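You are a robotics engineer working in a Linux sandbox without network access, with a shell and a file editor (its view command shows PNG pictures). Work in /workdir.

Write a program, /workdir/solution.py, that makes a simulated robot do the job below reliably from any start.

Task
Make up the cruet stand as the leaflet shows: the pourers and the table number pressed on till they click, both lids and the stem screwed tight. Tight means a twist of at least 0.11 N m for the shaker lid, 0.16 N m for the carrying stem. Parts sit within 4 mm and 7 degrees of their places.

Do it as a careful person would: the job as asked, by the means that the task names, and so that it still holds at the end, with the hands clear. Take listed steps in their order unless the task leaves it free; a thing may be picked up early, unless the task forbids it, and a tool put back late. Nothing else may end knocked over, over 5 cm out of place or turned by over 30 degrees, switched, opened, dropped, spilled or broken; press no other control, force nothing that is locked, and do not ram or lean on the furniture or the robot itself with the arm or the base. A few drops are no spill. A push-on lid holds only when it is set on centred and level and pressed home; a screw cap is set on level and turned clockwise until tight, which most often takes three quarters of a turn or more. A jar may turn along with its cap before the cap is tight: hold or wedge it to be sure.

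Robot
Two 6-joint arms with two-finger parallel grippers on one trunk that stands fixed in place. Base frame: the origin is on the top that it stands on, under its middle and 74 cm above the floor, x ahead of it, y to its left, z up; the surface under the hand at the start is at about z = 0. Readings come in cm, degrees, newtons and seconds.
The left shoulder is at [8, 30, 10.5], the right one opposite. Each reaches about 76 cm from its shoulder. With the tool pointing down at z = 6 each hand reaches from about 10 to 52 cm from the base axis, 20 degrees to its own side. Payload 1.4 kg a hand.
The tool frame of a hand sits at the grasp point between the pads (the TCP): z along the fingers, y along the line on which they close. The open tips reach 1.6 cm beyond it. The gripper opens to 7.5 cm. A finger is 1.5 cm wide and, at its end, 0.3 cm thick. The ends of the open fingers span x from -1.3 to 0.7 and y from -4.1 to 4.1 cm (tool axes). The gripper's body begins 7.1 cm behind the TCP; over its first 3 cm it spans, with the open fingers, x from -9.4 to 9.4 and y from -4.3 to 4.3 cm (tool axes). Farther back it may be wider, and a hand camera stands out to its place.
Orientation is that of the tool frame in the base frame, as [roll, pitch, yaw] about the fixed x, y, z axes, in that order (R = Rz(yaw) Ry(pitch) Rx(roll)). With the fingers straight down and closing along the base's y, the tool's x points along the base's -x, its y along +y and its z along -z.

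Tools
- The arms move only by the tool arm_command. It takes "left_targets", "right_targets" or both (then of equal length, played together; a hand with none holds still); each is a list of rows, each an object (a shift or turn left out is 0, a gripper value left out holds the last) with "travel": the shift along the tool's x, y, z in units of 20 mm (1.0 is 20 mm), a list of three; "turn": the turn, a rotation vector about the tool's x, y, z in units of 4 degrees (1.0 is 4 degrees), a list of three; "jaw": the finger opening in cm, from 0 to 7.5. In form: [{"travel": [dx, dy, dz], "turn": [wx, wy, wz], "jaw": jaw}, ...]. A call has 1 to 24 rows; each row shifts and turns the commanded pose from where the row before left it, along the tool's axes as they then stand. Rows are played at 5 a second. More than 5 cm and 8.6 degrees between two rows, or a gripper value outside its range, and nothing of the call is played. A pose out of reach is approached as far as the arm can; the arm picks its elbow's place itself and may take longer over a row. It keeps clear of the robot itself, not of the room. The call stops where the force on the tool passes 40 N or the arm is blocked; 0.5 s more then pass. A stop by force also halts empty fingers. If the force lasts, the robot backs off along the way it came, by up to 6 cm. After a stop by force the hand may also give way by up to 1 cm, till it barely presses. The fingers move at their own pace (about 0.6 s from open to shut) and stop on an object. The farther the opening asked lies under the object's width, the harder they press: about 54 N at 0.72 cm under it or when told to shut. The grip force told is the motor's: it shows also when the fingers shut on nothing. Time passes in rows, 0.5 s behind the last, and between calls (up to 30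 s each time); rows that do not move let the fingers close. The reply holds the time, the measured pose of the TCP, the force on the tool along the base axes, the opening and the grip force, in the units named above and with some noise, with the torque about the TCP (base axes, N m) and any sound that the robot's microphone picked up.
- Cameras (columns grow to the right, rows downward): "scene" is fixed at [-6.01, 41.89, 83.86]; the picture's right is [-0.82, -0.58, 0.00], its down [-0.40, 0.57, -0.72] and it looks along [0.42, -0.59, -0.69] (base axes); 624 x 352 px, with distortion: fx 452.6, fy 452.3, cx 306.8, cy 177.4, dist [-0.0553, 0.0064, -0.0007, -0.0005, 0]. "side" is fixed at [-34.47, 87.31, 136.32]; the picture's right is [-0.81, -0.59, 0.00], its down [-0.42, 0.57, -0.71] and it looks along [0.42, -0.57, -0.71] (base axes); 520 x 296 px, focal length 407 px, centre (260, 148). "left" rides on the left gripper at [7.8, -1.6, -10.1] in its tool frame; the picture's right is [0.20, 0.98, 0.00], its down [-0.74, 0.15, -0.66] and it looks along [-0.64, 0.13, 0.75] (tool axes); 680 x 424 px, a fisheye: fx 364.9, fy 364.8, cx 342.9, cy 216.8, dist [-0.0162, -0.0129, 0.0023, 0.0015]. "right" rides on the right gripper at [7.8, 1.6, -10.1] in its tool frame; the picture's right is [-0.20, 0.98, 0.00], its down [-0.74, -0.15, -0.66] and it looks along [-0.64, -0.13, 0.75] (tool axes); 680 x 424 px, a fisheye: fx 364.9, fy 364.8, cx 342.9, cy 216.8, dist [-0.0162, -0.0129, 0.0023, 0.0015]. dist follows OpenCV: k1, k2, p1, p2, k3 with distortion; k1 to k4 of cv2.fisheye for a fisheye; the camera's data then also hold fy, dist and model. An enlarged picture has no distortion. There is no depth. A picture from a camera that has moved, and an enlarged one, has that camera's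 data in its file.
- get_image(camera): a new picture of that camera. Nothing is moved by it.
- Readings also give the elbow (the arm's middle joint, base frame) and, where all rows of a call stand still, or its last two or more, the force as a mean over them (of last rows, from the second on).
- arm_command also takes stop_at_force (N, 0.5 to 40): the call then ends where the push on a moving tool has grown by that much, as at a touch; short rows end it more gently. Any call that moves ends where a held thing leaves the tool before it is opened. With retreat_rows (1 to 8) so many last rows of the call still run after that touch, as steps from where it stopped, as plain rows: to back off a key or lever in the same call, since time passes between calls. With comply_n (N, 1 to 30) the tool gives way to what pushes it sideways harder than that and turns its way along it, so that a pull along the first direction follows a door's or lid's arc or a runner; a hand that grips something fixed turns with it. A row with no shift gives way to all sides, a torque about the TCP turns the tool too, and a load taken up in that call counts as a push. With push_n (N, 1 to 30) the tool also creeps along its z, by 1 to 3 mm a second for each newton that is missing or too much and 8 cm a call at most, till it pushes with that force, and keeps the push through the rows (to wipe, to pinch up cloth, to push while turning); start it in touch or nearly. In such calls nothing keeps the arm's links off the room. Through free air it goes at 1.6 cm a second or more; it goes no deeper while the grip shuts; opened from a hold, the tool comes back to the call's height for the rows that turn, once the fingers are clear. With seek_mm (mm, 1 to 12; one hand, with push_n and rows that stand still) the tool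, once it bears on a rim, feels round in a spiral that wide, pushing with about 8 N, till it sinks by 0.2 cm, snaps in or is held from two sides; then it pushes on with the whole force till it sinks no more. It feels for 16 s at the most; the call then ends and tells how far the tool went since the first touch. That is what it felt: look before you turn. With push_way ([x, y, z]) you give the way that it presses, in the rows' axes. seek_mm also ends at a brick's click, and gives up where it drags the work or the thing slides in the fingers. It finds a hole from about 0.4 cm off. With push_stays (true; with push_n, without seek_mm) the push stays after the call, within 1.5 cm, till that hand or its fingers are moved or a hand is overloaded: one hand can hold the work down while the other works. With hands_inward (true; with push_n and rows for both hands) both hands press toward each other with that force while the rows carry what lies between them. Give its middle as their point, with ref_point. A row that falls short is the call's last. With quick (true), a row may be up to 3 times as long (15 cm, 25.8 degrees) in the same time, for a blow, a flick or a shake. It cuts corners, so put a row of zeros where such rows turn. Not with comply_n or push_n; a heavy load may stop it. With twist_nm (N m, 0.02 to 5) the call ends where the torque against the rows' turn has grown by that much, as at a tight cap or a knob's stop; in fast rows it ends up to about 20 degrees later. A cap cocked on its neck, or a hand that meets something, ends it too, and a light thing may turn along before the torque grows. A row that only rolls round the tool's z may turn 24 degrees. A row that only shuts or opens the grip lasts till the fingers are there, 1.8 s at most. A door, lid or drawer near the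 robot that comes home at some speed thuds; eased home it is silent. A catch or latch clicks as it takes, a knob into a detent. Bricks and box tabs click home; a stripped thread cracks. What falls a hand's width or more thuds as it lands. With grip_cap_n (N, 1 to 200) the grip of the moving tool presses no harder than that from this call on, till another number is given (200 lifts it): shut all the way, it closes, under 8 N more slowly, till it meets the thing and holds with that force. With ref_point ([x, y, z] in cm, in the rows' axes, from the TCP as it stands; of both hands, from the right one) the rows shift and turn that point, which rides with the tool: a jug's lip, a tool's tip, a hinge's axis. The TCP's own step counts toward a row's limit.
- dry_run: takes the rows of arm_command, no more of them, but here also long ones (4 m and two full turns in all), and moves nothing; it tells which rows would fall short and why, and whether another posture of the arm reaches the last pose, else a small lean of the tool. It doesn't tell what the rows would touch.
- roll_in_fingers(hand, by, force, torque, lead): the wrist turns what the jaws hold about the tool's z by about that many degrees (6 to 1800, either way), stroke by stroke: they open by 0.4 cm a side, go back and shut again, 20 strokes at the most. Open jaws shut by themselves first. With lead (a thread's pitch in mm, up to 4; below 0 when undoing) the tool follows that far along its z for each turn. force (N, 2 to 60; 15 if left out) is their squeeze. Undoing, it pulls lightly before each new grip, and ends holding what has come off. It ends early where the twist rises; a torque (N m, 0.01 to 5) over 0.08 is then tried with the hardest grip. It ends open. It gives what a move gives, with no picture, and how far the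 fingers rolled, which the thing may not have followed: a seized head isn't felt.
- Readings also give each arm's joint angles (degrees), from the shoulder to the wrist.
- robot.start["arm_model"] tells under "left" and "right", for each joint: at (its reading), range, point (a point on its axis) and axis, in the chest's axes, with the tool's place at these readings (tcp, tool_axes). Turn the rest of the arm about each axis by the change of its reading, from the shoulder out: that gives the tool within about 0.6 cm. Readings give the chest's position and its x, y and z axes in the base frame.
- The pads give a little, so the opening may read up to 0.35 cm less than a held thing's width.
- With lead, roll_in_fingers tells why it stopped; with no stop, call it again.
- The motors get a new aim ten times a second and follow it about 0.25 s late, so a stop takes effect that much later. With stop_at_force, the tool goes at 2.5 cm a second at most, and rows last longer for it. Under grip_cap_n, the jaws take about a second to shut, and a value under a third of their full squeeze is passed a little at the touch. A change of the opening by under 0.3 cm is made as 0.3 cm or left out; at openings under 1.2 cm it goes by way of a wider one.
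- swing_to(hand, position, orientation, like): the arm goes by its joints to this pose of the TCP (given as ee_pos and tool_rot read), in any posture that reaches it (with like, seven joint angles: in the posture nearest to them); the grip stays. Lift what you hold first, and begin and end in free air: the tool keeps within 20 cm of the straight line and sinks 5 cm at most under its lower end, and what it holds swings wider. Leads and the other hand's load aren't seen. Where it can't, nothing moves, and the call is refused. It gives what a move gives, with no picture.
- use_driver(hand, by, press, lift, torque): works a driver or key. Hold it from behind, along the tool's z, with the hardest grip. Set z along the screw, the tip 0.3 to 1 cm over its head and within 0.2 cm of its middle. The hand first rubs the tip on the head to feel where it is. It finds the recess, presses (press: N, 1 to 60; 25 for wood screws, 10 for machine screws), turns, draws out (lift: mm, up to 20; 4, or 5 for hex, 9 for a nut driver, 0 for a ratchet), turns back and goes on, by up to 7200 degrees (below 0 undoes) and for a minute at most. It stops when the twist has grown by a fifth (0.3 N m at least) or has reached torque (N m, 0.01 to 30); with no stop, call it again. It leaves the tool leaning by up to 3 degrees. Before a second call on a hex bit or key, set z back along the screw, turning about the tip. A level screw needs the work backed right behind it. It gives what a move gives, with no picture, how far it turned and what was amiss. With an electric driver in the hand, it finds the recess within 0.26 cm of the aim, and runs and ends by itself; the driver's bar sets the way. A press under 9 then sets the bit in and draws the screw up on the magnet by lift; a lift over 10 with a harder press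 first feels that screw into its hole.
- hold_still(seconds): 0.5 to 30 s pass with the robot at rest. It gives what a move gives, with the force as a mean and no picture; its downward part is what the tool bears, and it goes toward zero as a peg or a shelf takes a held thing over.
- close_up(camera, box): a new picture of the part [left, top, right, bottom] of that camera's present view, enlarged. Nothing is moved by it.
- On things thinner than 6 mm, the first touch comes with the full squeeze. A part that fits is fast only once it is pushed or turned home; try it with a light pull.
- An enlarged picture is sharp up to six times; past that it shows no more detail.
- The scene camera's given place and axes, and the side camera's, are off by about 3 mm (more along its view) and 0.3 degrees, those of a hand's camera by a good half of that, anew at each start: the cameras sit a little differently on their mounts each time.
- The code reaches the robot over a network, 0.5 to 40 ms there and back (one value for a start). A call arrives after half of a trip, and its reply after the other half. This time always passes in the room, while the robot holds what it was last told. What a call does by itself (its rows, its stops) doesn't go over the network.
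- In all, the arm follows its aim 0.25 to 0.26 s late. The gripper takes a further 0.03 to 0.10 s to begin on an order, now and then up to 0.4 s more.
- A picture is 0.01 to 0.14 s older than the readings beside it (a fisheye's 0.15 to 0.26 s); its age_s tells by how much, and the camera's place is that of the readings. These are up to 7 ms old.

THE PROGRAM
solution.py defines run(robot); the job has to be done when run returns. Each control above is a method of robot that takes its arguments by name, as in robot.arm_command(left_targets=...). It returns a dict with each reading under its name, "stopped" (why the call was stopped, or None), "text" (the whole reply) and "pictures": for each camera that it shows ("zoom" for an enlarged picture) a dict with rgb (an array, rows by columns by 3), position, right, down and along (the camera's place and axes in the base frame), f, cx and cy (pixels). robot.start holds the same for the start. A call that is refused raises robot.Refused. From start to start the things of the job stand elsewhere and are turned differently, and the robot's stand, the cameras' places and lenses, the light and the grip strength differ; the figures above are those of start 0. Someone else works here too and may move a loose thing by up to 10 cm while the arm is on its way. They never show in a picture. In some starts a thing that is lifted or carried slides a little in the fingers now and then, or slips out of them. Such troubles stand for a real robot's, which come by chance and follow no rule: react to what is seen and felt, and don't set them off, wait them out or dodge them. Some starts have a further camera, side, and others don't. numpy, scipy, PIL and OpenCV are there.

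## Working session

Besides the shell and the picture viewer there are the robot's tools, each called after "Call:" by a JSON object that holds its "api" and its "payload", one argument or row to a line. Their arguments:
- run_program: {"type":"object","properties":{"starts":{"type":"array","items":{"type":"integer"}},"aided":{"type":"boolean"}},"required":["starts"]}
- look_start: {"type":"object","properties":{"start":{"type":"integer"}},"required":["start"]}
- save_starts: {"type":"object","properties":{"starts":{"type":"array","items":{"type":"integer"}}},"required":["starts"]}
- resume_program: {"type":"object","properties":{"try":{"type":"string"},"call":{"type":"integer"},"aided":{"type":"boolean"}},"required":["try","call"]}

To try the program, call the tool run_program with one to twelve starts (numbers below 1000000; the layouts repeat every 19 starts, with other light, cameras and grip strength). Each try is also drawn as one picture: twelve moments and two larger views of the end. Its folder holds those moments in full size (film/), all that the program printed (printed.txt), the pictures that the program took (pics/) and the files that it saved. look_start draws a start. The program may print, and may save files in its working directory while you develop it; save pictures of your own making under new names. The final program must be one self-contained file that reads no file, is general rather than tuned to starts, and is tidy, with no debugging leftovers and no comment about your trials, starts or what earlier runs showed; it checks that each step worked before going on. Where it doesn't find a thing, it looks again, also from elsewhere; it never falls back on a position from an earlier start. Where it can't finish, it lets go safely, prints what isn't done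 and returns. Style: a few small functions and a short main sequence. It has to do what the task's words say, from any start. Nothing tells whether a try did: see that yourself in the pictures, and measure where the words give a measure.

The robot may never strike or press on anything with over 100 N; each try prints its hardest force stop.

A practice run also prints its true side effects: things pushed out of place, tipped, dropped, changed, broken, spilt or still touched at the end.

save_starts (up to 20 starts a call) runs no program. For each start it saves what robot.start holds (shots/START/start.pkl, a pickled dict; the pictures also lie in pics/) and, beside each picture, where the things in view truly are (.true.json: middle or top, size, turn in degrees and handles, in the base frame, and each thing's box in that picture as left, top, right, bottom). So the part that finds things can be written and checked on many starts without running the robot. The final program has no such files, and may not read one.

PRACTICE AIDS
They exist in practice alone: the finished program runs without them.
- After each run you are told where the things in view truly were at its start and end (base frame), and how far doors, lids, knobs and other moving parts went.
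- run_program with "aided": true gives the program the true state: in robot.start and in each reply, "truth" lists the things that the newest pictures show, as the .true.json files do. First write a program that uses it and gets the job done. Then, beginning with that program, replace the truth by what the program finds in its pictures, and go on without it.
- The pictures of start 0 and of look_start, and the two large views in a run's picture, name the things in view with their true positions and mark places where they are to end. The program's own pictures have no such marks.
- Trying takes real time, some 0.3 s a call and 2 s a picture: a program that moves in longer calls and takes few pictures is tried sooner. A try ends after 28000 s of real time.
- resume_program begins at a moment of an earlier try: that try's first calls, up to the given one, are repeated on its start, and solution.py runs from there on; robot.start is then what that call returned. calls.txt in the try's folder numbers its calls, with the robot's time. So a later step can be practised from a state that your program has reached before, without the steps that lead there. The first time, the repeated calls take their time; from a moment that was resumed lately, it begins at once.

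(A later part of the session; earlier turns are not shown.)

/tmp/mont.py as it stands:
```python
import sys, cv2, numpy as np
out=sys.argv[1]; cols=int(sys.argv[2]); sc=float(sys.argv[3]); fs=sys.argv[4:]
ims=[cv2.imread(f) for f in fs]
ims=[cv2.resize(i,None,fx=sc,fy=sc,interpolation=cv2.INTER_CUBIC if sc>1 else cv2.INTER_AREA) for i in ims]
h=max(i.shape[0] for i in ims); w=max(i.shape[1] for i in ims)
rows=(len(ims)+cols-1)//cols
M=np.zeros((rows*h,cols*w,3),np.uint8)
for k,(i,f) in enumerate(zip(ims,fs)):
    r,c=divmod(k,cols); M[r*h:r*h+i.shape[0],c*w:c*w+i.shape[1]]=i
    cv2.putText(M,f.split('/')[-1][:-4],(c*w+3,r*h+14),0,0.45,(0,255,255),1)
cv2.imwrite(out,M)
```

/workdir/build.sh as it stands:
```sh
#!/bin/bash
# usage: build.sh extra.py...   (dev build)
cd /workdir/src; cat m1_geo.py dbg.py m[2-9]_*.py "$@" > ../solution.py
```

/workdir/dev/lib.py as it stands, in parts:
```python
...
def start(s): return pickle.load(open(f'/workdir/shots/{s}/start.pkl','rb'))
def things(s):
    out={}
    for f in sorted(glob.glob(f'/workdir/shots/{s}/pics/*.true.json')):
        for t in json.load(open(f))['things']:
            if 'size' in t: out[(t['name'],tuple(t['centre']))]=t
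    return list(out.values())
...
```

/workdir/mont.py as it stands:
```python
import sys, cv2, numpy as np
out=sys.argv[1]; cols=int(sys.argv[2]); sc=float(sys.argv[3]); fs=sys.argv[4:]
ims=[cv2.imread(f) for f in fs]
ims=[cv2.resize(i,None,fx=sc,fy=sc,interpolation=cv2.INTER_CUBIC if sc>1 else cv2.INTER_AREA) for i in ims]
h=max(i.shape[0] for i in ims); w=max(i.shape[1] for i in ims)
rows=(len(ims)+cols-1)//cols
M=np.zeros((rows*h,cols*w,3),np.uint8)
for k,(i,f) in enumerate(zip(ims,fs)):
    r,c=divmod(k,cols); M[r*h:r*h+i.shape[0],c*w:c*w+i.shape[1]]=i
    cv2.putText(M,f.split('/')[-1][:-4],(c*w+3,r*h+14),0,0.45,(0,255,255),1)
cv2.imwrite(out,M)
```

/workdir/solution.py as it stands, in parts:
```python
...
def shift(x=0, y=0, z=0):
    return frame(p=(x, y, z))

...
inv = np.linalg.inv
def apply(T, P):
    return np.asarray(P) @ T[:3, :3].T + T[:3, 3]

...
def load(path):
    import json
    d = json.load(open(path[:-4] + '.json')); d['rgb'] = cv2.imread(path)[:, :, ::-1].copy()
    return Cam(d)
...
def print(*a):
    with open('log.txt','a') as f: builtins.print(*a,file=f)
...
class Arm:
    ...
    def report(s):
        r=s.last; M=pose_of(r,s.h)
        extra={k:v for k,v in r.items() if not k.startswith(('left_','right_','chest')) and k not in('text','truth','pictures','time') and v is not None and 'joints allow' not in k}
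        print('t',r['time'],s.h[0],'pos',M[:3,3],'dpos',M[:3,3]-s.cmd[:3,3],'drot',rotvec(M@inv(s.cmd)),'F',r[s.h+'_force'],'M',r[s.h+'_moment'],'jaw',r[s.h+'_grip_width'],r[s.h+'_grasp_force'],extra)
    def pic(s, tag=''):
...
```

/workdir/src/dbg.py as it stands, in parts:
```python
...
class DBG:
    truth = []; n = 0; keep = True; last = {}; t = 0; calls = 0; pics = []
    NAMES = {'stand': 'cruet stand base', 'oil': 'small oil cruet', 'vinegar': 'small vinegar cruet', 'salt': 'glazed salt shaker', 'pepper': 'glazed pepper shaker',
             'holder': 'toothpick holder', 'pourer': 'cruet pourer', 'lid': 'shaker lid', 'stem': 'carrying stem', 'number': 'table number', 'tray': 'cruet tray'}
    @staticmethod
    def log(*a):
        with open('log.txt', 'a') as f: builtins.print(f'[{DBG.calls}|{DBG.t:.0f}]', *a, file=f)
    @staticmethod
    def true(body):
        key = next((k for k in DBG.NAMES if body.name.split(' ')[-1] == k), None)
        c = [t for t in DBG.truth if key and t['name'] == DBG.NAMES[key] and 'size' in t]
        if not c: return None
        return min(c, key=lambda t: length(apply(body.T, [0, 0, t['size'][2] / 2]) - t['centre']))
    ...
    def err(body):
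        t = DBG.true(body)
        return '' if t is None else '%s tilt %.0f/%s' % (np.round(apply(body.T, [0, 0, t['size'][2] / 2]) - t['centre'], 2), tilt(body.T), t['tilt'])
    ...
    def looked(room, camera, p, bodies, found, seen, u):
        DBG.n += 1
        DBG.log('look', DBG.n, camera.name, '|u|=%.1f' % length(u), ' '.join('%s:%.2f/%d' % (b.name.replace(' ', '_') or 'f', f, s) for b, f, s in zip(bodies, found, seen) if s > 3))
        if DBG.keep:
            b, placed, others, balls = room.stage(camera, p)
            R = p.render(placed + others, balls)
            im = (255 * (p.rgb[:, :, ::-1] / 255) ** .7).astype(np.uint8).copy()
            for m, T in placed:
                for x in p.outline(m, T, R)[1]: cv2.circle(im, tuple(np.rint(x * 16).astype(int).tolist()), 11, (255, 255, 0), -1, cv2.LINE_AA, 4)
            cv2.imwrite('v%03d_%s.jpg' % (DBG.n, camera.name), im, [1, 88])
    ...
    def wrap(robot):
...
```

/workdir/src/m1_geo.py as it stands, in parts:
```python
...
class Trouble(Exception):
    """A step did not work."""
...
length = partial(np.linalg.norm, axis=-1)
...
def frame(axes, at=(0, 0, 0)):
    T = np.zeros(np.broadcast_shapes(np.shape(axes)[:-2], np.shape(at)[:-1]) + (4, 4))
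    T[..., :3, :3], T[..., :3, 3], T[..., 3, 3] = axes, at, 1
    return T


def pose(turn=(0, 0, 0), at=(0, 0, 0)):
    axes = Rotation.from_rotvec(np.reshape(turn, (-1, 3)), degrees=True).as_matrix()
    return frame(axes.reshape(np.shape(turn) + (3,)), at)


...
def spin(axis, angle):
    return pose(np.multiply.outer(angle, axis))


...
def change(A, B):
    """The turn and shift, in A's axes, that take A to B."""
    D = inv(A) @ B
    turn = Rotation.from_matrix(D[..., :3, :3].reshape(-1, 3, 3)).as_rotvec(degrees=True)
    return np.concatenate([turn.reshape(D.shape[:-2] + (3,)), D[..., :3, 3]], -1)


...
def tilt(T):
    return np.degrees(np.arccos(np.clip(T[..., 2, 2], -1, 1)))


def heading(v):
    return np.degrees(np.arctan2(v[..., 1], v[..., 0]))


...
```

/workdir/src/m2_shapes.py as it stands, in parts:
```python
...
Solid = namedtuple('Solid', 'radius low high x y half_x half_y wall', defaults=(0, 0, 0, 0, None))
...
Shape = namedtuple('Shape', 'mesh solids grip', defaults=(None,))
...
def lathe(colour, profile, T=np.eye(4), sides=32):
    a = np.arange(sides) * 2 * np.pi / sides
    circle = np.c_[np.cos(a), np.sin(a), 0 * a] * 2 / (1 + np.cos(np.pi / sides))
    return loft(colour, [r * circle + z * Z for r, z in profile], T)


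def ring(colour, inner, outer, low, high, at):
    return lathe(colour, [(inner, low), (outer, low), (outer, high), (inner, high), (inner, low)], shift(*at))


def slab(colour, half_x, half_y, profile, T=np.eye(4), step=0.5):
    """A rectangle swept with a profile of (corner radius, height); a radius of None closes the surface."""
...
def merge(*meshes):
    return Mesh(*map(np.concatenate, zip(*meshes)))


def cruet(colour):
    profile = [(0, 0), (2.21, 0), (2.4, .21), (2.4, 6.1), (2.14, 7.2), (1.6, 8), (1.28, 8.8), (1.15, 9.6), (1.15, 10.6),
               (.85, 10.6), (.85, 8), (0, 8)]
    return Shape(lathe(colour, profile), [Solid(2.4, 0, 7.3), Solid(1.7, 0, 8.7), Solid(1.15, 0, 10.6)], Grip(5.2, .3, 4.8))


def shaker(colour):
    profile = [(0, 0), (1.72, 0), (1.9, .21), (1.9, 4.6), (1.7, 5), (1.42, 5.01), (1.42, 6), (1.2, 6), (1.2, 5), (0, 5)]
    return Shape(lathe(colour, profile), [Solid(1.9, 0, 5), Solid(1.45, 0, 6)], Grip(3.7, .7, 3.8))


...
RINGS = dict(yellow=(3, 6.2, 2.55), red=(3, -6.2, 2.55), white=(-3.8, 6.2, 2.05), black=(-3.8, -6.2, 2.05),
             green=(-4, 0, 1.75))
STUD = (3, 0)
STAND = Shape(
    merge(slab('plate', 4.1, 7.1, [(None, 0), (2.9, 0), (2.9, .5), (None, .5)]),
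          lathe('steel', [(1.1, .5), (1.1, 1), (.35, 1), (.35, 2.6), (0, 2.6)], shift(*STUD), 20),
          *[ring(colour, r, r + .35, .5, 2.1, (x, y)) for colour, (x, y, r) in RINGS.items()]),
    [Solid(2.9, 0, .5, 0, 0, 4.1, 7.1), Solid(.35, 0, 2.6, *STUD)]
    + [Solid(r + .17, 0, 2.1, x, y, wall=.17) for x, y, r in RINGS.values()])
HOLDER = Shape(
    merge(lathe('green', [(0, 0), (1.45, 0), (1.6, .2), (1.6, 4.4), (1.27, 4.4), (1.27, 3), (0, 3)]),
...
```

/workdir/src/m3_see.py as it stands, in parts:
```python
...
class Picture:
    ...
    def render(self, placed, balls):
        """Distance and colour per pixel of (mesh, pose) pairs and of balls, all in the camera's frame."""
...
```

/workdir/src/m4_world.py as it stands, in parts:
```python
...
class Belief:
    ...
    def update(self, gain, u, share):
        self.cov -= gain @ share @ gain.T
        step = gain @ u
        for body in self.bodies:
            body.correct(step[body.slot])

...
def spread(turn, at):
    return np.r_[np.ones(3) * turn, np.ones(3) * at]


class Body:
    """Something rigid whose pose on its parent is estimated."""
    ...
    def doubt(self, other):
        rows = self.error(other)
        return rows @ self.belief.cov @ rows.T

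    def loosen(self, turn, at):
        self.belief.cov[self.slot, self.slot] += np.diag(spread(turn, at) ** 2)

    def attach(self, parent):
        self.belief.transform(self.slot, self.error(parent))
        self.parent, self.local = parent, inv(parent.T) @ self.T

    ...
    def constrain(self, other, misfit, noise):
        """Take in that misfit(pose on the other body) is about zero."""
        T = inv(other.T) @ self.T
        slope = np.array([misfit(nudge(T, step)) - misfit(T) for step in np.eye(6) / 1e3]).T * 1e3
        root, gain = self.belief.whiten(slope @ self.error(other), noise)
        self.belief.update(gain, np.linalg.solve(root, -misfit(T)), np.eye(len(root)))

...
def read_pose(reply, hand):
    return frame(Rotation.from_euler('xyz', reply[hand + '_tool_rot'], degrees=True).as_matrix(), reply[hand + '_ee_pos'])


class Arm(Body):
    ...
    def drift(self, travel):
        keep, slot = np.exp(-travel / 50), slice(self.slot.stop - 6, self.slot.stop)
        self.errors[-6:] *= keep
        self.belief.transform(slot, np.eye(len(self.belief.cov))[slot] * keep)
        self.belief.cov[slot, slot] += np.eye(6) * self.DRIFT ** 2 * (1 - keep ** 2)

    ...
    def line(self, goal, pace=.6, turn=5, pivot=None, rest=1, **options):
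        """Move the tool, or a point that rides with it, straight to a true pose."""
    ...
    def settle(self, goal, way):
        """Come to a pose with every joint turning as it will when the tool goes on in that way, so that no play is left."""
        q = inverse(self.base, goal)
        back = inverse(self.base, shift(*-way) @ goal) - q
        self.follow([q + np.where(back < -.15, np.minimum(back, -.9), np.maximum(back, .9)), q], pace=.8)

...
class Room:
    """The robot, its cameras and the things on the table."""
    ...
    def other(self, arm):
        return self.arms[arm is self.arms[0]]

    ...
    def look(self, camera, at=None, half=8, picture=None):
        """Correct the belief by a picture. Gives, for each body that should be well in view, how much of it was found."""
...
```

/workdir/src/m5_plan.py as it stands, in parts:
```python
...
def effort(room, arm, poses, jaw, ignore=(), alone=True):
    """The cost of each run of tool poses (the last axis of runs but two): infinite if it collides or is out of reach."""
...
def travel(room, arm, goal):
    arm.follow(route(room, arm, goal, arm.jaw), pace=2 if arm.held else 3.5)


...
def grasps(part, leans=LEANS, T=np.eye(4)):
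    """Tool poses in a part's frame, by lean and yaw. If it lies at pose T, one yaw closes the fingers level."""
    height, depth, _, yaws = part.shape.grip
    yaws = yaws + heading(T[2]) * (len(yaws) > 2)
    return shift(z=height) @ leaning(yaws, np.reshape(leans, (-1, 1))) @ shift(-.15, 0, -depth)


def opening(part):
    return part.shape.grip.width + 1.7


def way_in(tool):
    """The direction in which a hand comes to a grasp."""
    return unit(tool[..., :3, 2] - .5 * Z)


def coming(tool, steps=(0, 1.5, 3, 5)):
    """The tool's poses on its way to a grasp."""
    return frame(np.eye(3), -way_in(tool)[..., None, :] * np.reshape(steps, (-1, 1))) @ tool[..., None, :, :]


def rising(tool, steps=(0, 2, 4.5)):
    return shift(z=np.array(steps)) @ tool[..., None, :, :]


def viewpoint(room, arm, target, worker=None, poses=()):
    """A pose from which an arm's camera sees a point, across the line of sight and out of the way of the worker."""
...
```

```bash
cd /workdir/src; cat > m7_hands.py <<'E'
# ---------------------------------------------------------------- picking and placing

Seat = namedtuple('Seat', 'on local depth')


def seat_pose(seat, height=0.0):
    return seat.on.T @ seat.local @ shift(z=height)


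def nearest(part, T, local, like):
    """Of the tool poses that hold a part at pose T, however it is turned about its axis, the one most like another."""
    yaws = part.shape.grip.yaws
    tools = T @ spin(Z, np.arange(360) if len(yaws) > 2 else yaws) @ local
    return tools[np.sum(tools[:, :3, :3] * like[:3, :3], (1, 2)).argmax()]


def picking(room, arm, part, T):
    """Tool poses, by lean and yaw, to take a part that is at pose T, and their cost."""
    tools = T @ grasps(part, T=T)
    return tools, effort(room, arm, coming(tools), opening(part)) + effort(room, arm, rising(tools), opening(part), [part])


def placing(room, arm, part, T, sweep=0):
    """Tool poses, by lean and yaw, to set a part down at pose T and turn it on, and their cost."""
    tools = T @ grasps(part, T=T)
    cost = effort(room, arm, rising(tools), opening(part), [part]) + effort(room, arm, coming(tools), opening(part), [part])
    if sweep:
        turned = T @ spin(Z, np.linspace(0, -sweep, 4)) @ inv(T) @ tools[..., None, :, :]
        cost += effort(room, arm, turned, opening(part), [part])
    return tools, cost


Plan = namedtuple('Plan', 'cost arm lean pick place')


def plan_move(room, part, T, sweep=0):
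    """The best hand and grasp to take a part from where it is to pose T."""
    plans = []
    for arm in room.arms:
        (picks, first), (places, second) = picking(room, arm, part, part.T), placing(room, arm, part, T, sweep)
        for k, lean in enumerate(LEANS):
            cost = first[k].min() + second[k].min() + abs(lean - 20) / 60
            plans.append(Plan(cost, arm, lean, picks[k, first[k].argmin()], places[k, second[k].argmin()]))
    return min(plans, key=lambda plan: plan.cost)


def watch(room, arm, at, half=8):
    """Look at a point with the working hand, the other hand and the fixed cameras. Gives the best share found of each body."""
    looks = [room.look(arm.camera), room.look(room.other(arm).camera, at, half), room.look(room.fixed[0], at, half)]
    return {body: max(look.get(body, 0) for look in looks) for look in looks for body in look}


def close_on(room, arm, part, lean, like):
    """Bring the open hand round a part, looking on the way."""
    def aim():
        return nearest(part, part.T, grasps(part, lean)[0, 0], like)

    arm.grip(opening(part))
    travel(room, arm, coming(aim(), [6])[0])
    room.look(arm.camera)
    for _ in range(3):
        arm.settle(coming(aim(), [3])[0], way_in(aim()))
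        room.look(arm.camera)
        DBG.log('  hover', part.name, DBG.err(part), 'miss', change(arm.T, coming(aim(), [3])[0]), 'sd', np.sqrt(np.diag(part.doubt(arm))))  # dbg
        if length(change(arm.T, coming(aim(), [3])[0])[3:]) < .25:
            break
    arm.line(aim())


def take(room, arm, part):
    """Shut the fingers on a part and lift it."""
    grip = part.shape.grip
    arm.grip(0)
    DBG.log('  gripped', part.name, arm.jaw, arm.reply[arm.name + '_grasp_force'], DBG.err(part))  # dbg
    if abs(arm.jaw - grip.width + .15) > .45:
        raise Trouble(f'the fingers missed the {part.name}')
    part.attach(arm)
    arm.held = part
    part.loosen((2, 2, 0), .15)
    part.constrain(arm, lambda T: np.r_[apply(T, grip.height * Z)[1], T[1, 2]], (.04, .015))
    arm.drift(3)
    arm.line(shift(z=3.5) @ arm.T)


def align(room, arm, part, seat, like):
    """Hold a part just over its seat."""
    def aim(height):
        return nearest(part, seat_pose(seat, seat.depth + height), inv(part.local), like)

    travel(room, arm, aim(2.5))
    part.loosen((1.5, 1.5, 0), .1)
    watch(room, arm, seat_pose(seat, seat.depth + 2)[:3, 3])
    for _ in range(4):
        arm.settle(aim(.7), -Z)
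        watch(room, arm, seat_pose(seat, seat.depth + 1)[:3, 3])
        off = inv(seat_pose(seat, seat.depth)) @ part.T
        DBG.log('  align', part.name, DBG.err(part), '|', DBG.err(seat.on), 'off', off[:3, 3], 'tilt %.1f' % tilt(off), 'sd', np.sqrt(np.diag(part.doubt(seat.on))))  # dbg
        if length(off[:2, 3]) < .08 and tilt(off) < 1.5:
            break


def let_go(room, arm, part, seat):
    """Open the fingers and draw the hand back from a part that is on its seat."""
    arm.grip(opening(part))
    arm.held = None
    part.attach(seat.on)
    part.loosen((2, 2, 0), .25)
    arm.line(coming(arm.T, [5])[0], pace=1)


E
cat > x_truth.py <<'E'
def truth_setup(room):
    tr = [t for t in DBG.truth if 'size' in t]
    P = {}
    def add(name, shape, t, turn=(0, 0, 0), at=(.3, .3, .02)):
        T = pose((t['yaw'] + 90) * Z, np.array(t['centre']) - t['size'][2] / 2 * Z)
        b = Body(room.table, T, spread(turn, at), shape, name); room.things.append(b); P[name] = b; return b
    def named(n): return sorted([t for t in tr if t['name'] == n and t['tilt'] < 5], key=lambda t: -t['centre'][1])
    add('stand', STAND, named('cruet stand base')[0], (0, 0, 1))
    for t, n, s in zip(named('cruet tray'), ('cruet tray', 'shaker tray'), (CRUET_TRAY, SHAKER_TRAY)): add(n, s, t, (0, 0, 1))
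    for n, s in dict(oil=cruet('yellow'), vinegar=cruet('red'), salt=shaker('white'), pepper=shaker('black'), holder=HOLDER, stem=STEM).items(): add(n, s, named(DBG.NAMES[n])[0])
    for n, s in dict(pourer=POURER, lid=LID).items():
        for k, t in zip(('first ', 'second '), named(DBG.NAMES[n])): add(k + n, s, t, (1, 1, 10) if n == 'pourer' else 0)
    T = P['stand'].T @ pose(LEAFLET_LEAN * Y, (17, 0, 0))
    room.things.append(Body(room.table, T, spread(1, (1, 2, .3)), LEAFLET, 'leaflet'))
    return P
def seats_of(P):
    S = {n: Seat(P['stand'], shift(*RINGS[c][:2], .5), 1.6) for n, c in dict(oil='yellow', vinegar='red', salt='white', pepper='black', holder='green').items()}
    S['stem'] = Seat(P['stand'], shift(*STUD, 1), 1.6)
    S['first pourer'], S['second pourer'] = [Seat(P[n], shift(z=9.15), 1.45) for n in ('oil', 'vinegar')]
    S['first lid'], S['second lid'] = [Seat(P[n], shift(z=5), 1) for n in ('salt', 'pepper')]
    S['number'] = Seat(P['stem'], shift(z=13.1), 1.2)
    return S
def bring(room, part, seat, sweep=0):
    plan = plan_move(room, part, seat_pose(seat), sweep); arm = plan.arm; helper = room.other(arm)
    DBG.log('PLAN', part.name, plan.cost, arm.name, plan.lean, heading(plan.pick[:3, 2]), heading(plan.place[:3, 2]))
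    travel(room, helper, viewpoint(room, helper, seat_pose(seat, seat.depth + 1)[:3, 3], arm, [plan.place, plan.pick]))
    room.look(helper.camera)
    close_on(room, arm, part, plan.lean, plan.pick); take(room, arm, part); room.look(arm.camera)
    align(room, arm, part, seat, plan.place)
    return arm
def push(arm, force, **kw):
    return dict(push_n=force, push_way=list(-arm.T[2, :3]), **kw)
def show(tag, *parts):
    DBG.log('  ##', tag, *['%s %s yaw %s tilt %s |' % (p.name, t['centre'], t['yaw'], t['tilt']) for p in parts if (t := DBG.true(p))])
E
cat > x1.py <<'E'
def run(robot):
    room = Room(DBG.wrap(robot)); P = truth_setup(room); S = seats_of(P)
    for c in room.fixed + [a.camera for a in room.arms]: room.look(c, picture=room.lenses[c.name])
    for n in ('salt', 'oil'):
        part, seat = P[n], S[n]
        arm = bring(room, part, seat); show('over', part, seat.on)
        arm.line(shift(z=-(inv(seat_pose(seat)) @ part.T)[2, 3] - .2) @ arm.T, pace=.4); show('down', part, seat.on)
        let_go(room, arm, part, seat); watch(room, arm, part.T[:3, 3] + 3 * Z); show('done', part, seat.on); DBG.log(DBG.err(part))
E
cat > ../dev/mock.py <<'E'
# ideal robot for planner tests: exec after solution code
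class Mock:
    class Refused(Exception): pass
    def __init__(s,n):
        s.start=pickle.load(open(f'/workdir/shots/{n}/start.pkl','rb')); s.T={h:read_pose(s.start,h) for h in('left','right')}; s.jaw=dict(left=7.5,right=7.5); s.width=0; s.rows=0
        import glob,json; out={}
        for f in sorted(glob.glob(f'/workdir/shots/{n}/pics/*.true.json')):
            for t in json.load(open(f))['things']: out[(t['name'],tuple(t['centre']))]=t
        s.start['truth']=list(out.values())
    def arm_command(s,**kw):
        r={'stopped':None,'text':''}
        for h in s.T:
            for row in kw.get(h+'_targets',[]):
                tr,tu=np.array(row.get('travel',[0,0,0]))*2,np.array(row.get('turn',[0,0,0]))*4; assert length(tr)<5 and length(tu)<8.6,(tr,tu); s.rows+=1
                s.T[h]=s.T[h]@pose(tu,tr); s.jaw[h]=row.get('jaw',s.jaw[h]) if row.get('jaw',1) else s.jaw[h]-1.8
            r.update({h+'_ee_pos':s.T[h][:3,3],h+'_tool_rot':Rotation.from_matrix(s.T[h][:3,:3]).as_euler('xyz',degrees=True),h+'_grip_width':s.jaw[h],h+'_grasp_force':0,h+'_force':[0,0,0],h+'_moment':[0,0,0]})
        return r
E
cd ..; ./build.sh x_truth.py x1.py; mkdir -p tmp; cd tmp; rm -f *; cat > t.py <<'E'
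exec(open('../solution.py').read()); exec(open('../dev/mock.py').read())
Room.snap=lambda *a,**k:None
t=time.time(); m=Mock(6); run(m); print(time.time()-t,m.rows)
E
python t.py; cat log.txt
```

```text
3.614992141723633 247
[0|0] look 1 scene |u|=2.2 stand:0.59/147 cruet_tray:0.81/101 shaker_tray:0.90/87 oil:0.65/21 vinegar:0.59/18 salt:0.75/16 pepper:0.66/13 holder:0.64/7 stem:0.72/23 first_pourer:0.70/15 second_pourer:0.63/15 first_lid:0.61/8 second_lid:0.58/7 leaflet:0.90/112 f:0.55/9
[0|0] look 2 side |u|=2.8 stand:0.56/120 cruet_tray:0.86/81 shaker_tray:0.90/71 oil:0.67/12 vinegar:0.60/13 salt:0.66/14 pepper:0.74/13 holder:0.56/5 stem:0.76/20 first_pourer:0.56/13 second_pourer:0.57/13 first_lid:0.72/5 second_lid:0.62/5 leaflet:0.89/101 f:0.78/11
[0|0] look 3 left |u|=2.6 cruet_tray:0.66/35 oil:0.55/86 vinegar:0.40/10 first_pourer:0.64/46 leaflet:0.90/6 f:0.74/68 f:0.54/67
[0|0] look 4 right |u|=4.0 stand:0.60/51 shaker_tray:0.78/107 salt:0.53/27 first_lid:0.50/34 second_lid:0.41/25 leaflet:0.83/18 f:0.67/66 f:0.61/66
[0|0] PLAN salt 0.7305608589961758 right 20 -14.999999999999998 30.136936058795115
[4|0]   hover salt [-0.06 -0.13 -0.  ] tilt 0/0 miss [-0.  0. -0.  0.  0.  0.] sd [0.73 1.11 1.11 0.6  0.52 0.5 ]
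[6|0]   gripped salt 3.7 0 [-0.06 -0.13 -0.  ] tilt 0/0
[10|0]   align salt [-3.25 26.56  2.41] tilt 0/0 | [ 0.06 -0.13  0.01] tilt 0/0 off [ 0.  -0.   0.7] tilt 0.0 sd [1.86 2.59 1.01 0.47 0.52 0.41]
[10|0]   ## over salt [37.5, -43.0, 3.4] yaw -90.0 tilt 0 | stand [38.0, -22.5, 1.3] yaw -90.0 tilt 0 |
[11|0]   ## down salt [37.5, -43.0, 3.4] yaw -90.0 tilt 0 | stand [38.0, -22.5, 1.3] yaw -90.0 tilt 0 |
[13|0]   ## done salt [37.5, -43.0, 3.4] yaw -90.0 tilt 0 | stand [38.0, -22.5, 1.3] yaw -90.0 tilt 0 |
[13|0] [-3.25 26.56 -0.09] tilt 0/0
[13|0] PLAN oil 1.3339744762702113 left 45 -75.00000000000003 -29.861506389487904
[17|0]   hover oil [0.01 0.12 0.  ] tilt 0/0 miss [-0. -0.  0. -0.  0. -0.] sd [0.83 1.34 0.99 0.65 0.56 0.58]
[19|0]   gripped oil 4.7 0 [0.01 0.12 0.  ] tilt 0/0
[23|0]   align oil [ -5.96 -26.42   2.41] tilt 0/0 | [ 0.06 -0.13  0.01] tilt 0/0 off [-0.   0.   0.7] tilt 0.0 sd [2.74 1.96 1.33 1.12 0.61 0.77]
[23|0]   ## over oil [47.0, 10.0, 5.7] yaw -90.0 tilt 0 | stand [38.0, -22.5, 1.3] yaw -90.0 tilt 0 |
[24|0]   ## down oil [47.0, 10.0, 5.7] yaw -90.0 tilt 0 | stand [38.0, -22.5, 1.3] yaw -90.0 tilt 0 |
[26|0]   ## done oil [47.0, 10.0, 5.7] yaw -90.0 tilt 0 | stand [38.0, -22.5, 1.3] yaw -90.0 tilt 0 |
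[26|0] [ -5.96 -26.42  -0.09] tilt 0/0
```

Call:
{"api": "run_program", "payload": {
  "starts": [6],
  "aided": true
}}

```text
start 6: the program ran to its end; ended at 90 s after 62 calls; force stops 0; side effects: none; picture: runs/009_start6/film.png
truly, at the start (base frame, cm): cruet stand base middle [38.0, -22.5, 1.3], turned -90.0 degrees; small oil cruet middle [47.0, 10.0, 5.7], turned -90.0 degrees; small vinegar cruet middle [47.0, -1.0, 5.7], turned -90.0 degrees; glazed salt shaker middle [37.5, -43.0, 3.4], turned -90.0 degrees; glazed pepper shaker middle [37.5, -51.0, 3.4], turned -90.0 degrees; toothpick holder middle [28.0, 4.5, 3.7], turned -90.0 degrees; cruet pourer middle [37.0, 10.0, 3.3], turned -90.0 degrees; cruet pourer middle [37.0, -1.0, 3.3], turned -90.0 degrees; shaker lid middle [28.5, -43.0, 1.4], turned -90.0 degrees; shaker lid middle [28.5, -51.0, 1.4], turned -90.0 degrees; carrying stem middle [47.0, -56.0, 7.6], turned -90.0 degrees; table number middle [49.0, -41.0, 1.3], turned -166.0 degrees; cruet tray middle [38.0, -50.0, 1.1], turned -90.0 degrees; cruet tray middle [38.0, 5.0, 0.9], turned -90.0 degrees; salad spinner basket middle [35.0, -100.5, 16.9], turned to -0.0 degrees (shut 0.0, open 360.0); salad spinner middle [35.9, -100.5, 18.7], turned -90.0 degrees
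truly, at the end (base frame, cm): cruet stand base middle [38.0, -22.5, 1.3], turned -90.0 degrees; small oil cruet middle [41.1, -16.4, 6.2], turned -45.0 degrees; small vinegar cruet middle [47.0, -1.0, 5.7], turned -90.0 degrees; glazed salt shaker middle [34.2, -16.4, 3.9], turned -45.0 degrees; glazed pepper shaker middle [37.5, -51.0, 3.4], turned -90.0 degrees; toothpick holder middle [28.0, 4.5, 3.7], turned -90.0 degrees; cruet pourer middle [37.0, 10.0, 3.3], turned -90.0 degrees; cruet pourer middle [37.0, -1.0, 3.3], turned -90.0 degrees; shaker lid middle [28.5, -43.0, 1.4], turned -90.0 degrees; shaker lid middle [28.5, -51.0, 1.4], turned -90.0 degrees; carrying stem middle [47.0, -56.0, 7.6], turned -90.0 degrees; table number middle [49.0, -41.0, 1.3], turned -166.0 degrees; cruet tray middle [38.0, 5.0, 0.9], turned -90.0 degrees; cruet tray middle [38.0, -50.0, 1.1], turned -90.0 degrees; leaflet middle [64.5, -22.5, 13.3], turned -90.0 degrees
truly, parts that move: salad spinner basket turns from 0 (shut) to 360 (open) degrees: -0 at the start, -0 to -0 on the way, -0 at the end
```

```bash
cd /workdir; d=$(ls -d runs/* | tail -1); echo $d; cut -c1-260 $d/log.txt | tail -n +5
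```

```text
runs/009_start6
[0|0] PLAN salt 0.7305682205422015 right 20 -14.999999999999998 30.13691569639861
[2|7] look 5 left |u|=3.8 stand:0.34/193 cruet_tray:0.89/70 shaker_tray:0.80/67 oil:0.56/83 vinegar:0.57/68 salt:0.69/21 pepper:0.66/14 holder:0.67/5 stem:0.53/32 first_pourer:0.58/30 second_pourer:0.58/39 first_lid:0.42/6 second_lid:0.49/4 leaflet:0.67/84 f:0
[5|12] look 6 right |u|=4.1 stand:0.50/108 shaker_tray:0.80/93 salt:0.71/83 pepper:0.62/76 second_lid:0.42/35 leaflet:0.88/33 f:0.64/68 f:0.67/68
[7|15] look 7 right |u|=4.8 stand:0.59/118 shaker_tray:0.81/85 salt:0.60/87 pepper:0.67/71 second_lid:0.47/57 leaflet:0.94/34 f:0.69/68 f:0.63/68
[7|15]   hover salt [-0.15 -0.16 -0.02] tilt 0/0 miss [ 0.13 -0.21  0.48  0.01  0.    0.15] sd [0.15 0.17 0.22 0.06 0.04 0.05]
[9|19]   gripped salt 3.66 56.8 [-0.05  0.04 -0.02] tilt 0/0
[11|21] look 8 right |u|=3.4 stand:0.61/105 shaker_tray:0.80/82 salt:0.54/80 pepper:0.62/74 stem:0.28/3 second_lid:0.46/52 leaflet:0.94/28 f:0.74/48 f:0.70/51
[14|28] look 9 right |u|=7.4 stand:0.52/362 cruet_tray:0.82/60 shaker_tray:0.78/39 oil:0.66/53 vinegar:0.43/21 salt:0.55/81 holder:0.42/34 first_pourer:0.39/37 second_pourer:0.35/47 leaflet:0.79/52 f:0.83/48 f:0.45/52
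[15|28] look 10 left |u|=8.6 stand:0.24/381 cruet_tray:0.87/15 shaker_tray:0.74/52 salt:0.73/58 pepper:0.54/28 leaflet:0.55/12 f:0.50/64
[16|28] look 11 scene |u|=3.0 stand:0.49/320 salt:0.83/38 f:0.38/5 f:0.50/67
[18|32] look 12 right |u|=5.5 stand:0.51/398 cruet_tray:0.83/61 shaker_tray:0.79/30 oil:0.63/42 vinegar:0.45/8 salt:0.49/73 holder:0.41/30 first_pourer:0.38/38 second_pourer:0.44/49 leaflet:0.77/46 f:0.82/48 f:0.51/54
[19|32] look 13 left |u|=5.3 stand:0.36/355 cruet_tray:0.89/18 shaker_tray:0.66/34 salt:0.74/45 pepper:0.48/15 leaflet:0.54/12 f:0.44/75
[20|32] look 14 scene |u|=2.3 stand:0.52/266 salt:0.79/22 f:0.21/7 f:0.50/66
[20|32]   align salt [-0.05  0.05 -0.08] tilt 0/1 | [-0.09  0.03  0.11] tilt 0/0 off [-0.06  0.1   0.71] tilt 0.5 sd [0.25 0.22 0.29 0.03 0.03 0.03]
[22|35] look 15 right |u|=4.4 stand:0.50/400 cruet_tray:0.84/63 shaker_tray:0.83/30 oil:0.62/45 vinegar:0.49/12 salt:0.48/71 holder:0.40/29 first_pourer:0.40/38 second_pourer:0.48/49 leaflet:0.80/48 f:0.83/48 f:0.50/52
[23|35] look 16 left |u|=4.1 stand:0.37/357 cruet_tray:0.88/16 shaker_tray:0.62/34 salt:0.69/44 pepper:0.50/16 leaflet:0.55/12 f:0.46/73
[24|35] look 17 scene |u|=2.3 stand:0.53/275 salt:0.88/24 f:0.40/7 f:0.48/68
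[24|35]   align salt [-0.12 -0.01 -0.17] tilt 0/1 | [-0.09  0.03  0.13] tilt 0/0 off [ 0.07 -0.03  0.7 ] tilt 0.4 sd [0.21 0.19 0.29 0.03 0.03 0.03]
[24|35]   ## over salt [34.3, -16.3, 6.1] yaw -45.0 tilt 1 | stand [38.0, -22.5, 1.3] yaw -90.0 tilt 0 |
[25|38]   ## down salt [34.2, -16.4, 3.9] yaw -45.0 tilt 1 | stand [38.0, -22.5, 1.3] yaw -90.0 tilt 0 |
[28|41] look 18 right |u|=4.1 stand:0.53/383 cruet_tray:0.83/86 shaker_tray:0.81/44 oil:0.60/26 salt:0.68/49 holder:0.51/44 first_pourer:0.48/35 second_pourer:0.49/46 leaflet:0.80/64 f:0.82/68 f:0.61/68
[29|41] look 19 left |u|=4.2 stand:0.35/363 cruet_tray:0.90/16 shaker_tray:0.67/35 salt:0.65/44 pepper:0.54/22 leaflet:0.56/12 f:0.60/60
[30|41] look 20 scene |u|=1.8 stand:0.49/276 salt:0.89/14 f:0.53/6 f:0.54/69
[30|41]   ## done salt [34.2, -16.4, 3.9] yaw -45.0 tilt 0 | stand [38.0, -22.5, 1.3] yaw -90.0 tilt 0 |
[30|41] [-0.05  0.04 -0.18] tilt 0/0
[30|41] PLAN oil 1.360195001786954 left 40 -75.00000000000003 -30.106240514106215
[32|46] look 21 right |u|=5.1 stand:0.49/320 cruet_tray:0.89/95 shaker_tray:0.72/35 oil:0.70/13 vinegar:0.55/45 salt:0.56/32 holder:0.45/23 first_pourer:0.41/25 second_pourer:0.48/30 leaflet:0.79/97 f:0.55/41 f:0.60/12 f:0.74/68 f:0.69/68
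[35|52] look 22 left |u|=4.2 stand:0.43/124 cruet_tray:0.69/66 shaker_tray:0.90/43 oil:0.43/92 vinegar:0.55/44 salt:0.54/27 pepper:0.60/18 holder:0.38/41 first_pourer:0.45/33 second_pourer:0.54/45 second_lid:0.56/4 leaflet:0.95/19 f:0.68/68 f:0.65/67 f:0.65/9 
[37|56] look 23 left |u|=4.3 stand:0.50/107 cruet_tray:0.59/65 shaker_tray:0.85/29 oil:0.47/120 vinegar:0.50/47 salt:0.61/27 pepper:0.50/12 holder:0.28/28 first_pourer:0.45/51 second_pourer:0.53/49 leaflet:0.94/9 f:0.62/66 f:0.64/66 f:0.63/35
[37|56]   hover oil [0.02 0.05 0.  ] tilt 0/0 miss [-0.61  0.01  0.41 -0.29  0.07 -0.36] sd [0.13 0.12 0.17 0.03 0.05 0.03]
[39|59] look 24 left |u|=3.3 stand:0.45/115 cruet_tray:0.62/66 shaker_tray:0.88/30 oil:0.40/108 vinegar:0.42/42 salt:0.54/29 pepper:0.52/14 holder:0.34/28 first_pourer:0.52/48 second_pourer:0.52/49 leaflet:0.96/10 f:0.68/68 f:0.66/67 f:0.62/35
[39|59]   hover oil [0.02 0.04 0.  ] tilt 0/0 miss [ 0.02  0.08  0.15  0.01 -0.06  0.09] sd [0.12 0.12 0.17 0.03 0.05 0.03]
[41|63]   gripped oil 4.59 57.0 [0.02 0.04 0.  ] tilt 0/0
[43|65] look 25 left |u|=3.8 stand:0.45/129 cruet_tray:0.68/66 shaker_tray:0.83/47 oil:0.48/82 vinegar:0.58/29 salt:0.62/29 pepper:0.59/19 holder:0.22/24 first_pourer:0.45/42 second_pourer:0.53/50 f:0.62/53 f:0.66/43 f:0.81/22 f:0.65/36
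[46|76] look 26 left |u|=4.8 stand:0.45/168 cruet_tray:0.46/31 shaker_tray:0.84/81 oil:0.40/82 vinegar:0.44/59 salt:0.81/24 pepper:0.70/17 stem:0.52/62 leaflet:0.80/61 f:0.71/53 f:0.84/45 f:0.45/15
[47|76] look 27 right |u|=6.0 stand:0.35/221 cruet_tray:0.59/32 oil:0.35/69 vinegar:0.36/32 salt:0.46/47 second_pourer:0.39/3 leaflet:0.43/19 f:0.42/63 f:0.60/27 f:0.76/33
[48|76] look 28 scene |u|=1.6 stand:0.51/195 cruet_tray:0.80/18 vinegar:0.17/14 leaflet:0.91/21 f:0.22/7
[50|79] look 29 left |u|=4.5 stand:0.39/173 cruet_tray:0.50/34 shaker_tray:0.79/71 oil:0.35/65 vinegar:0.46/51 salt:0.57/40 pepper:0.76/16 stem:0.55/62 leaflet:0.81/57 f:0.66/53 f:0.79/45 f:0.64/9
[51|79] look 30 right |u|=4.8 stand:0.38/236 cruet_tray:0.49/24 oil:0.34/57 vinegar:0.39/22 salt:0.44/44 leaflet:0.82/16 f:0.42/71 f:0.58/25 f:0.74/31
[52|79] look 31 scene |u|=1.6 stand:0.47/170 cruet_tray:0.77/19 vinegar:0.21/15 leaflet:0.98/19 f:0.25/6
[52|79]   align oil [-0.08 -0.03  0.02] tilt 0/0 | [-0.08 -0.02  0.18] tilt 0/0 off [ 0.06 -0.06  0.14] tilt 0.5 sd [0.18 0.2  0.23 0.03 0.03 0.03]
[54|83] look 32 left |u|=3.9 stand:0.44/183 cruet_tray:0.53/33 shaker_tray:0.82/77 oil:0.37/77 vinegar:0.43/52 salt:0.63/36 pepper:0.67/18 stem:0.54/62 leaflet:0.82/57 f:0.69/53 f:0.85/45 f:0.52/15
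[55|83] look 33 right |u|=4.1 stand:0.37/234 cruet_tray:0.59/27 oil:0.32/64 vinegar:0.34/27 salt:0.47/44 leaflet:0.83/16 f:0.43/65 f:0.59/25 f:0.74/31
[56|83] look 34 scene |u|=1.7 stand:0.48/168 cruet_tray:0.79/18 vinegar:0.23/15 leaflet:0.98/19 f:0.35/7
[56|83]   align oil [-0.12 -0.09 -0.09] tilt 0/1 | [-0.08 -0.03  0.19] tilt 0/0 off [-0.04  0.04  1.02] tilt 0.3 sd [0.15 0.17 0.23 0.03 0.03 0.02]
[56|83]   ## over oil [41.0, -16.2, 8.7] yaw -45.0 tilt 1 | stand [38.0, -22.5, 1.3] yaw -90.0 tilt 0 |
[57|86]   ## down oil [41.0, -16.3, 6.3] yaw -45.0 tilt 1 | stand [38.0, -22.5, 1.3] yaw -90.0 tilt 0 |
[60|89] look 35 left |u|=4.6 stand:0.51/141 cruet_tray:0.45/33 shaker_tray:0.84/81 oil:0.47/77 vinegar:0.44/81 salt:0.69/28 pepper:0.68/37 stem:0.62/59 leaflet:0.75/57 f:0.64/68 f:0.80/67 f:0.40/49
[61|89] look 36 right |u|=4.5 stand:0.35/174 cruet_tray:0.61/27 oil:0.34/63 vinegar:0.36/25 salt:0.43/28 leaflet:0.68/22 f:0.55/54 f:0.57/31 f:0.76/30
[62|89] look 37 scene |u|=2.1 stand:0.52/166 cruet_tray:0.74/16 vinegar:0.00/8 leaflet:0.84/22 f:0.63/14
[62|89]   ## done oil [41.1, -16.4, 6.2] yaw -45.0 tilt 0 | stand [38.0, -22.5, 1.3] yaw -90.0 tilt 0 |
[62|89] [-0.11 -0.06 -0.15] tilt 0/0
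```

```bash
cd /workdir; r=runs/009_start6; python mont.py pics/a.png 2 1.2 $r/v016_left.jpg $r/v033_right.jpg $r/v015_right.jpg $r/v017_scene.jpg; ls $r/pics | head -5
```

```text
000_left.json
000_left.png
000_right.json
000_right.png
000_scene.json
```

View /workdir/pics/a.png

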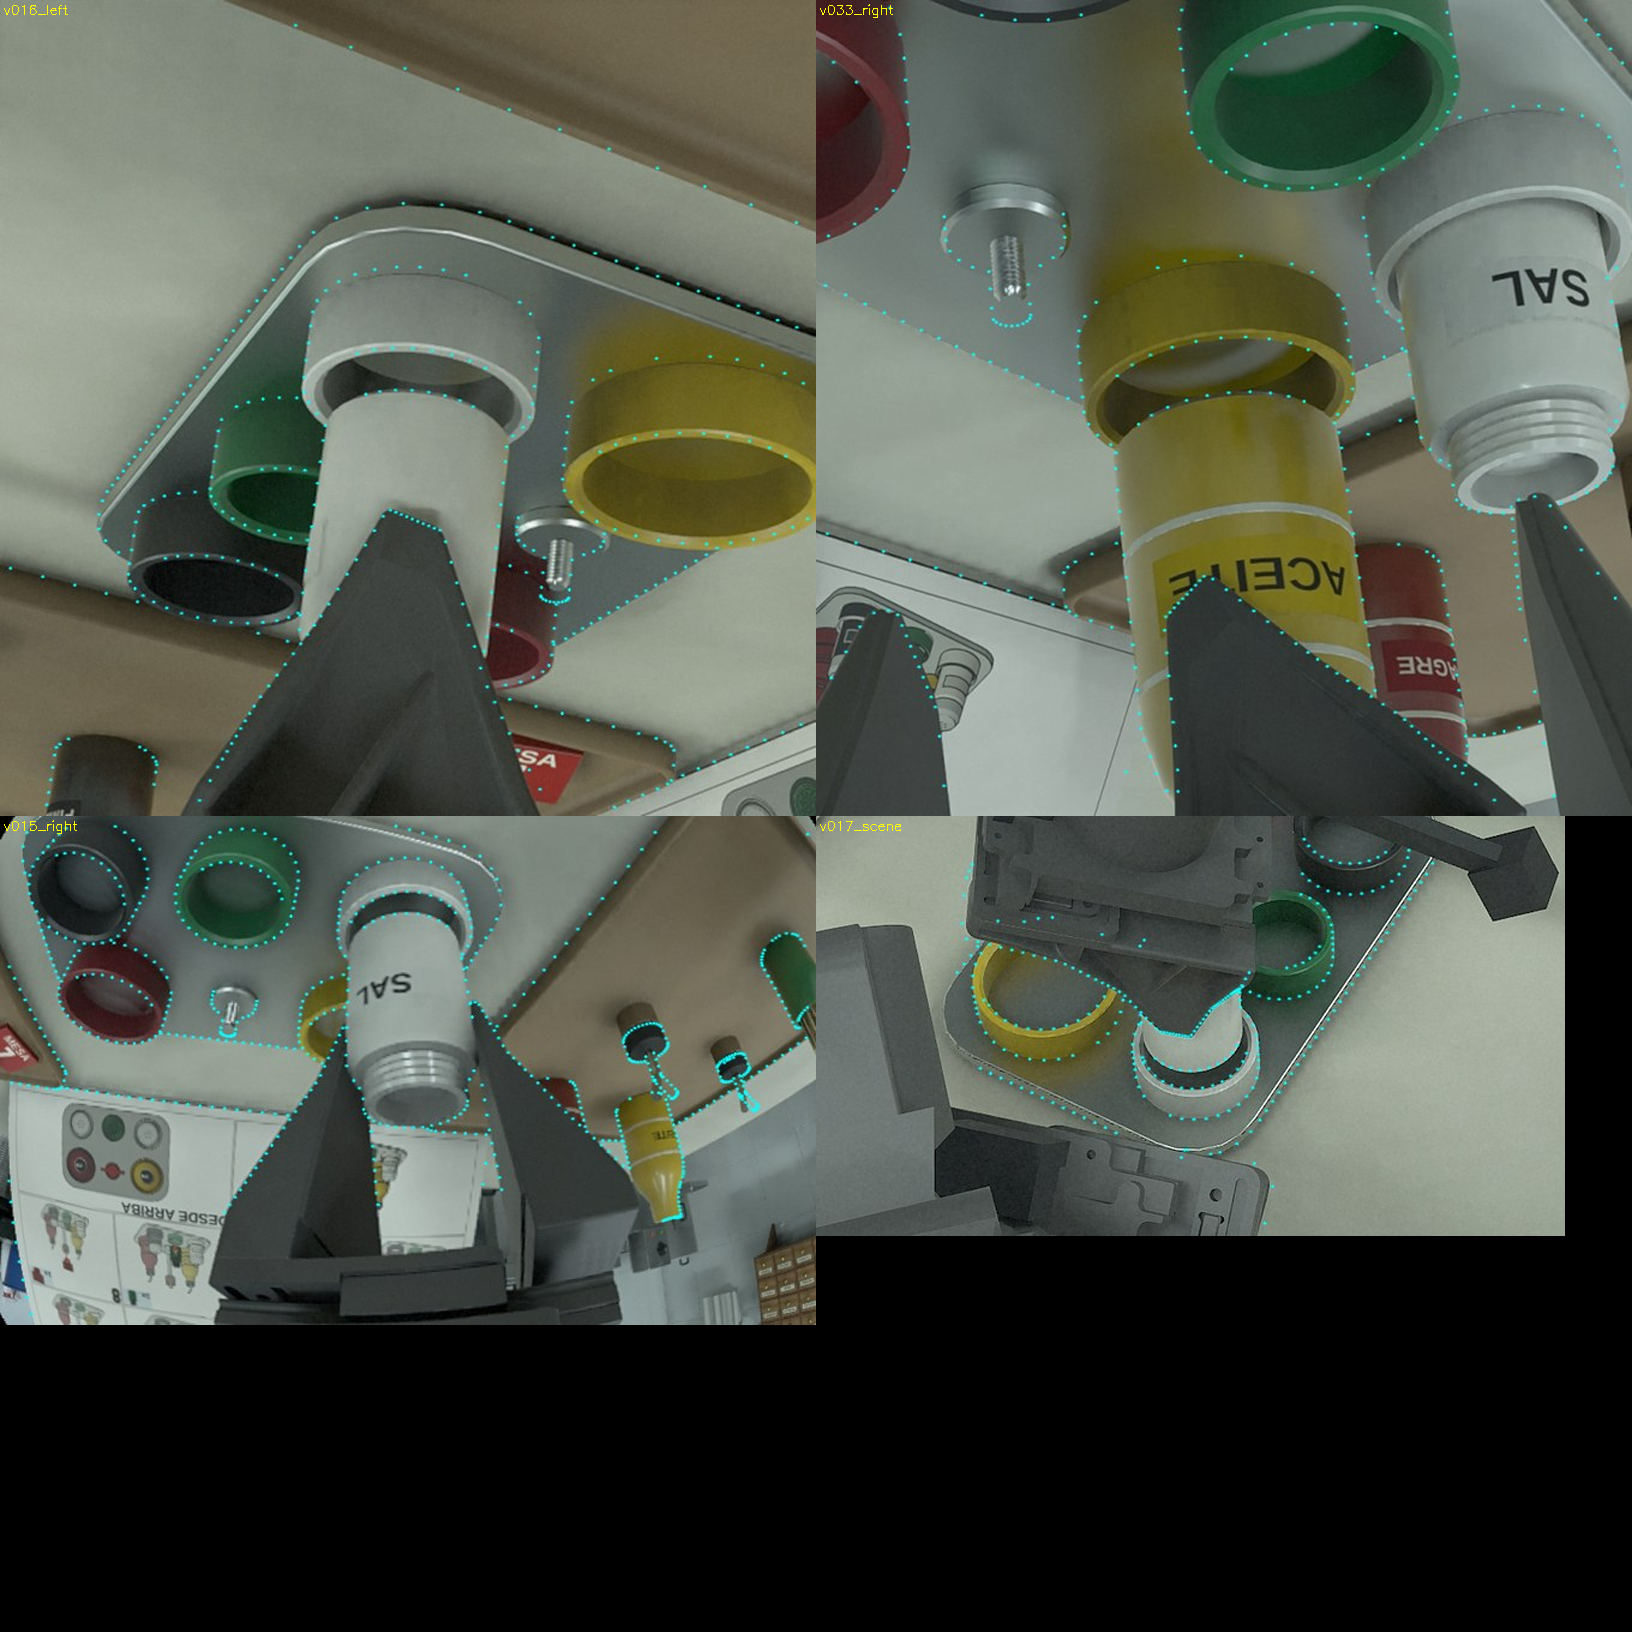

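```bash
cd /workdir/src; python - <<'E'
s=open('m2_shapes.py').read()
a=s.index("STAND = Shape("); b=s.index("HOLDER = Shape(")
s=s[:a]+'''STAND = Shape(
    merge(slab('plate', 4.1, 7.1, [(None, .3), (2.9, .3), (2.9, .9), (None, .9)]),
          lathe('steel', [(1.1, .9), (1.1, 1.3), (.3, 1.3), (.3, 2.6), (0, 2.6)], shift(*STUD), 20),
          *[ring(colour, r, r + .35, .9, 2.5, (x, y)) for colour, (x, y, r) in RINGS.items()]),
    [Solid(2.9, 0, .9, 0, 0, 4.1, 7.1), Solid(.3, 0, 2.6, *STUD)]
    + [Solid(r + .17, 0, 2.5, x, y, wall=.17) for x, y, r in RINGS.values()])
'''+s[b:]
open('m2_shapes.py','w').write(s)
s=open('x_truth.py').read()
s=s.replace("*RINGS[c][:2], .5)","*RINGS[c][:2], .9)").replace("shift(*STUD, 1), 1.6)","shift(*STUD, 1.3), 1.3)")
s+='''
def stroke(arm, axis, degrees, turn=4, **kw):
    return arm.line(axis @ spin(Z, -degrees) @ inv(axis) @ arm.T, pivot=axis, turn=turn, **kw)
def lower(arm, part, seat, to): return arm.line(shift(z=to - (inv(seat_pose(seat)) @ part.T)[2, 3]) @ arm.T, pace=.3)
'''
open('x_truth.py','w').write(s)
s=open('dbg.py').read()
s=s.replace("            R = p.render(placed + others, balls)\n","""            R = p.render(placed + others, balls)
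            if DBG.dump: pickle.dump(({**p.__dict__, 'rgb': p.rgb.astype(np.uint8), 'tints': None}, [(x.name, T) for x, (_, T) in zip(b, placed)], [T for _, T in others], balls), open('d%03d.pkl' % DBG.n, 'wb'))
""").replace("keep = True;","keep = True; dump = False;")
open('dbg.py','w').write(s)
E
cat > x1.py <<'E'
def run(robot):
    DBG.dump = True
    room = Room(DBG.wrap(robot)); P = truth_setup(room); S = seats_of(P)
    for c in room.fixed + [a.camera for a in room.arms]: room.look(c, picture=room.lenses[c.name])
    def screwing(n, count, twist):
        part, seat = P[n], S[n]
        arm = bring(room, part, seat, 60); show('over', part, seat.on)
        lower(arm, part, seat, seat.depth - .2); show('down', part, seat.on)
        arm.line(arm.T, rest=6, **push(arm, 5)); show('pushed', part, seat.on)
        for k in range(count):
            axis = frame(np.eye(3), part.T[:3, 3])
            for j in range(2):
                r = stroke(arm, axis, 30, twist_nm=twist, **push(arm, 5)); show('turned', part, seat.on)
            arm.line(shift(z=.05) @ arm.T); arm.grip(part.shape.grip.width + 1); show('open', part, seat.on)
            if k == 0: watch(room, arm, part.T[:3, 3])
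            if k < count - 1: stroke(arm, axis, -60); arm.grip(0)
        let_go(room, arm, part, seat); watch(room, arm, part.T[:3, 3] + 3 * Z); show('done', part, seat.on); DBG.log(DBG.err(part))
    screwing('stem', 10, .2)
    for n in ('oil', 'first pourer', 'salt'):
        part, seat = P[n], S[n]
        arm = bring(room, part, seat); show('over', part, seat.on)
        lower(arm, part, seat, -.2); show('down', part, seat.on)
        if 'pourer' in n:
            for f in (5, 10, 15, 20, 25, 30):
                r = arm.line(arm.T, rest=8, **push(arm, f)); show('pushed', part, seat.on)
                if 'click' in r['text']: DBG.log(r['text']); break
            arm.line(shift(z=.05) @ arm.T); DBG.log(arm.reply[arm.name + '_force'])
        let_go(room, arm, part, seat); watch(room, arm, part.T[:3, 3] + 3 * Z); show('done', part, seat.on); DBG.log(DBG.err(part))
    screwing('first lid', 9, .15)
E
cd ..; ./build.sh x_truth.py x1.py
```

```text
(no output)
```

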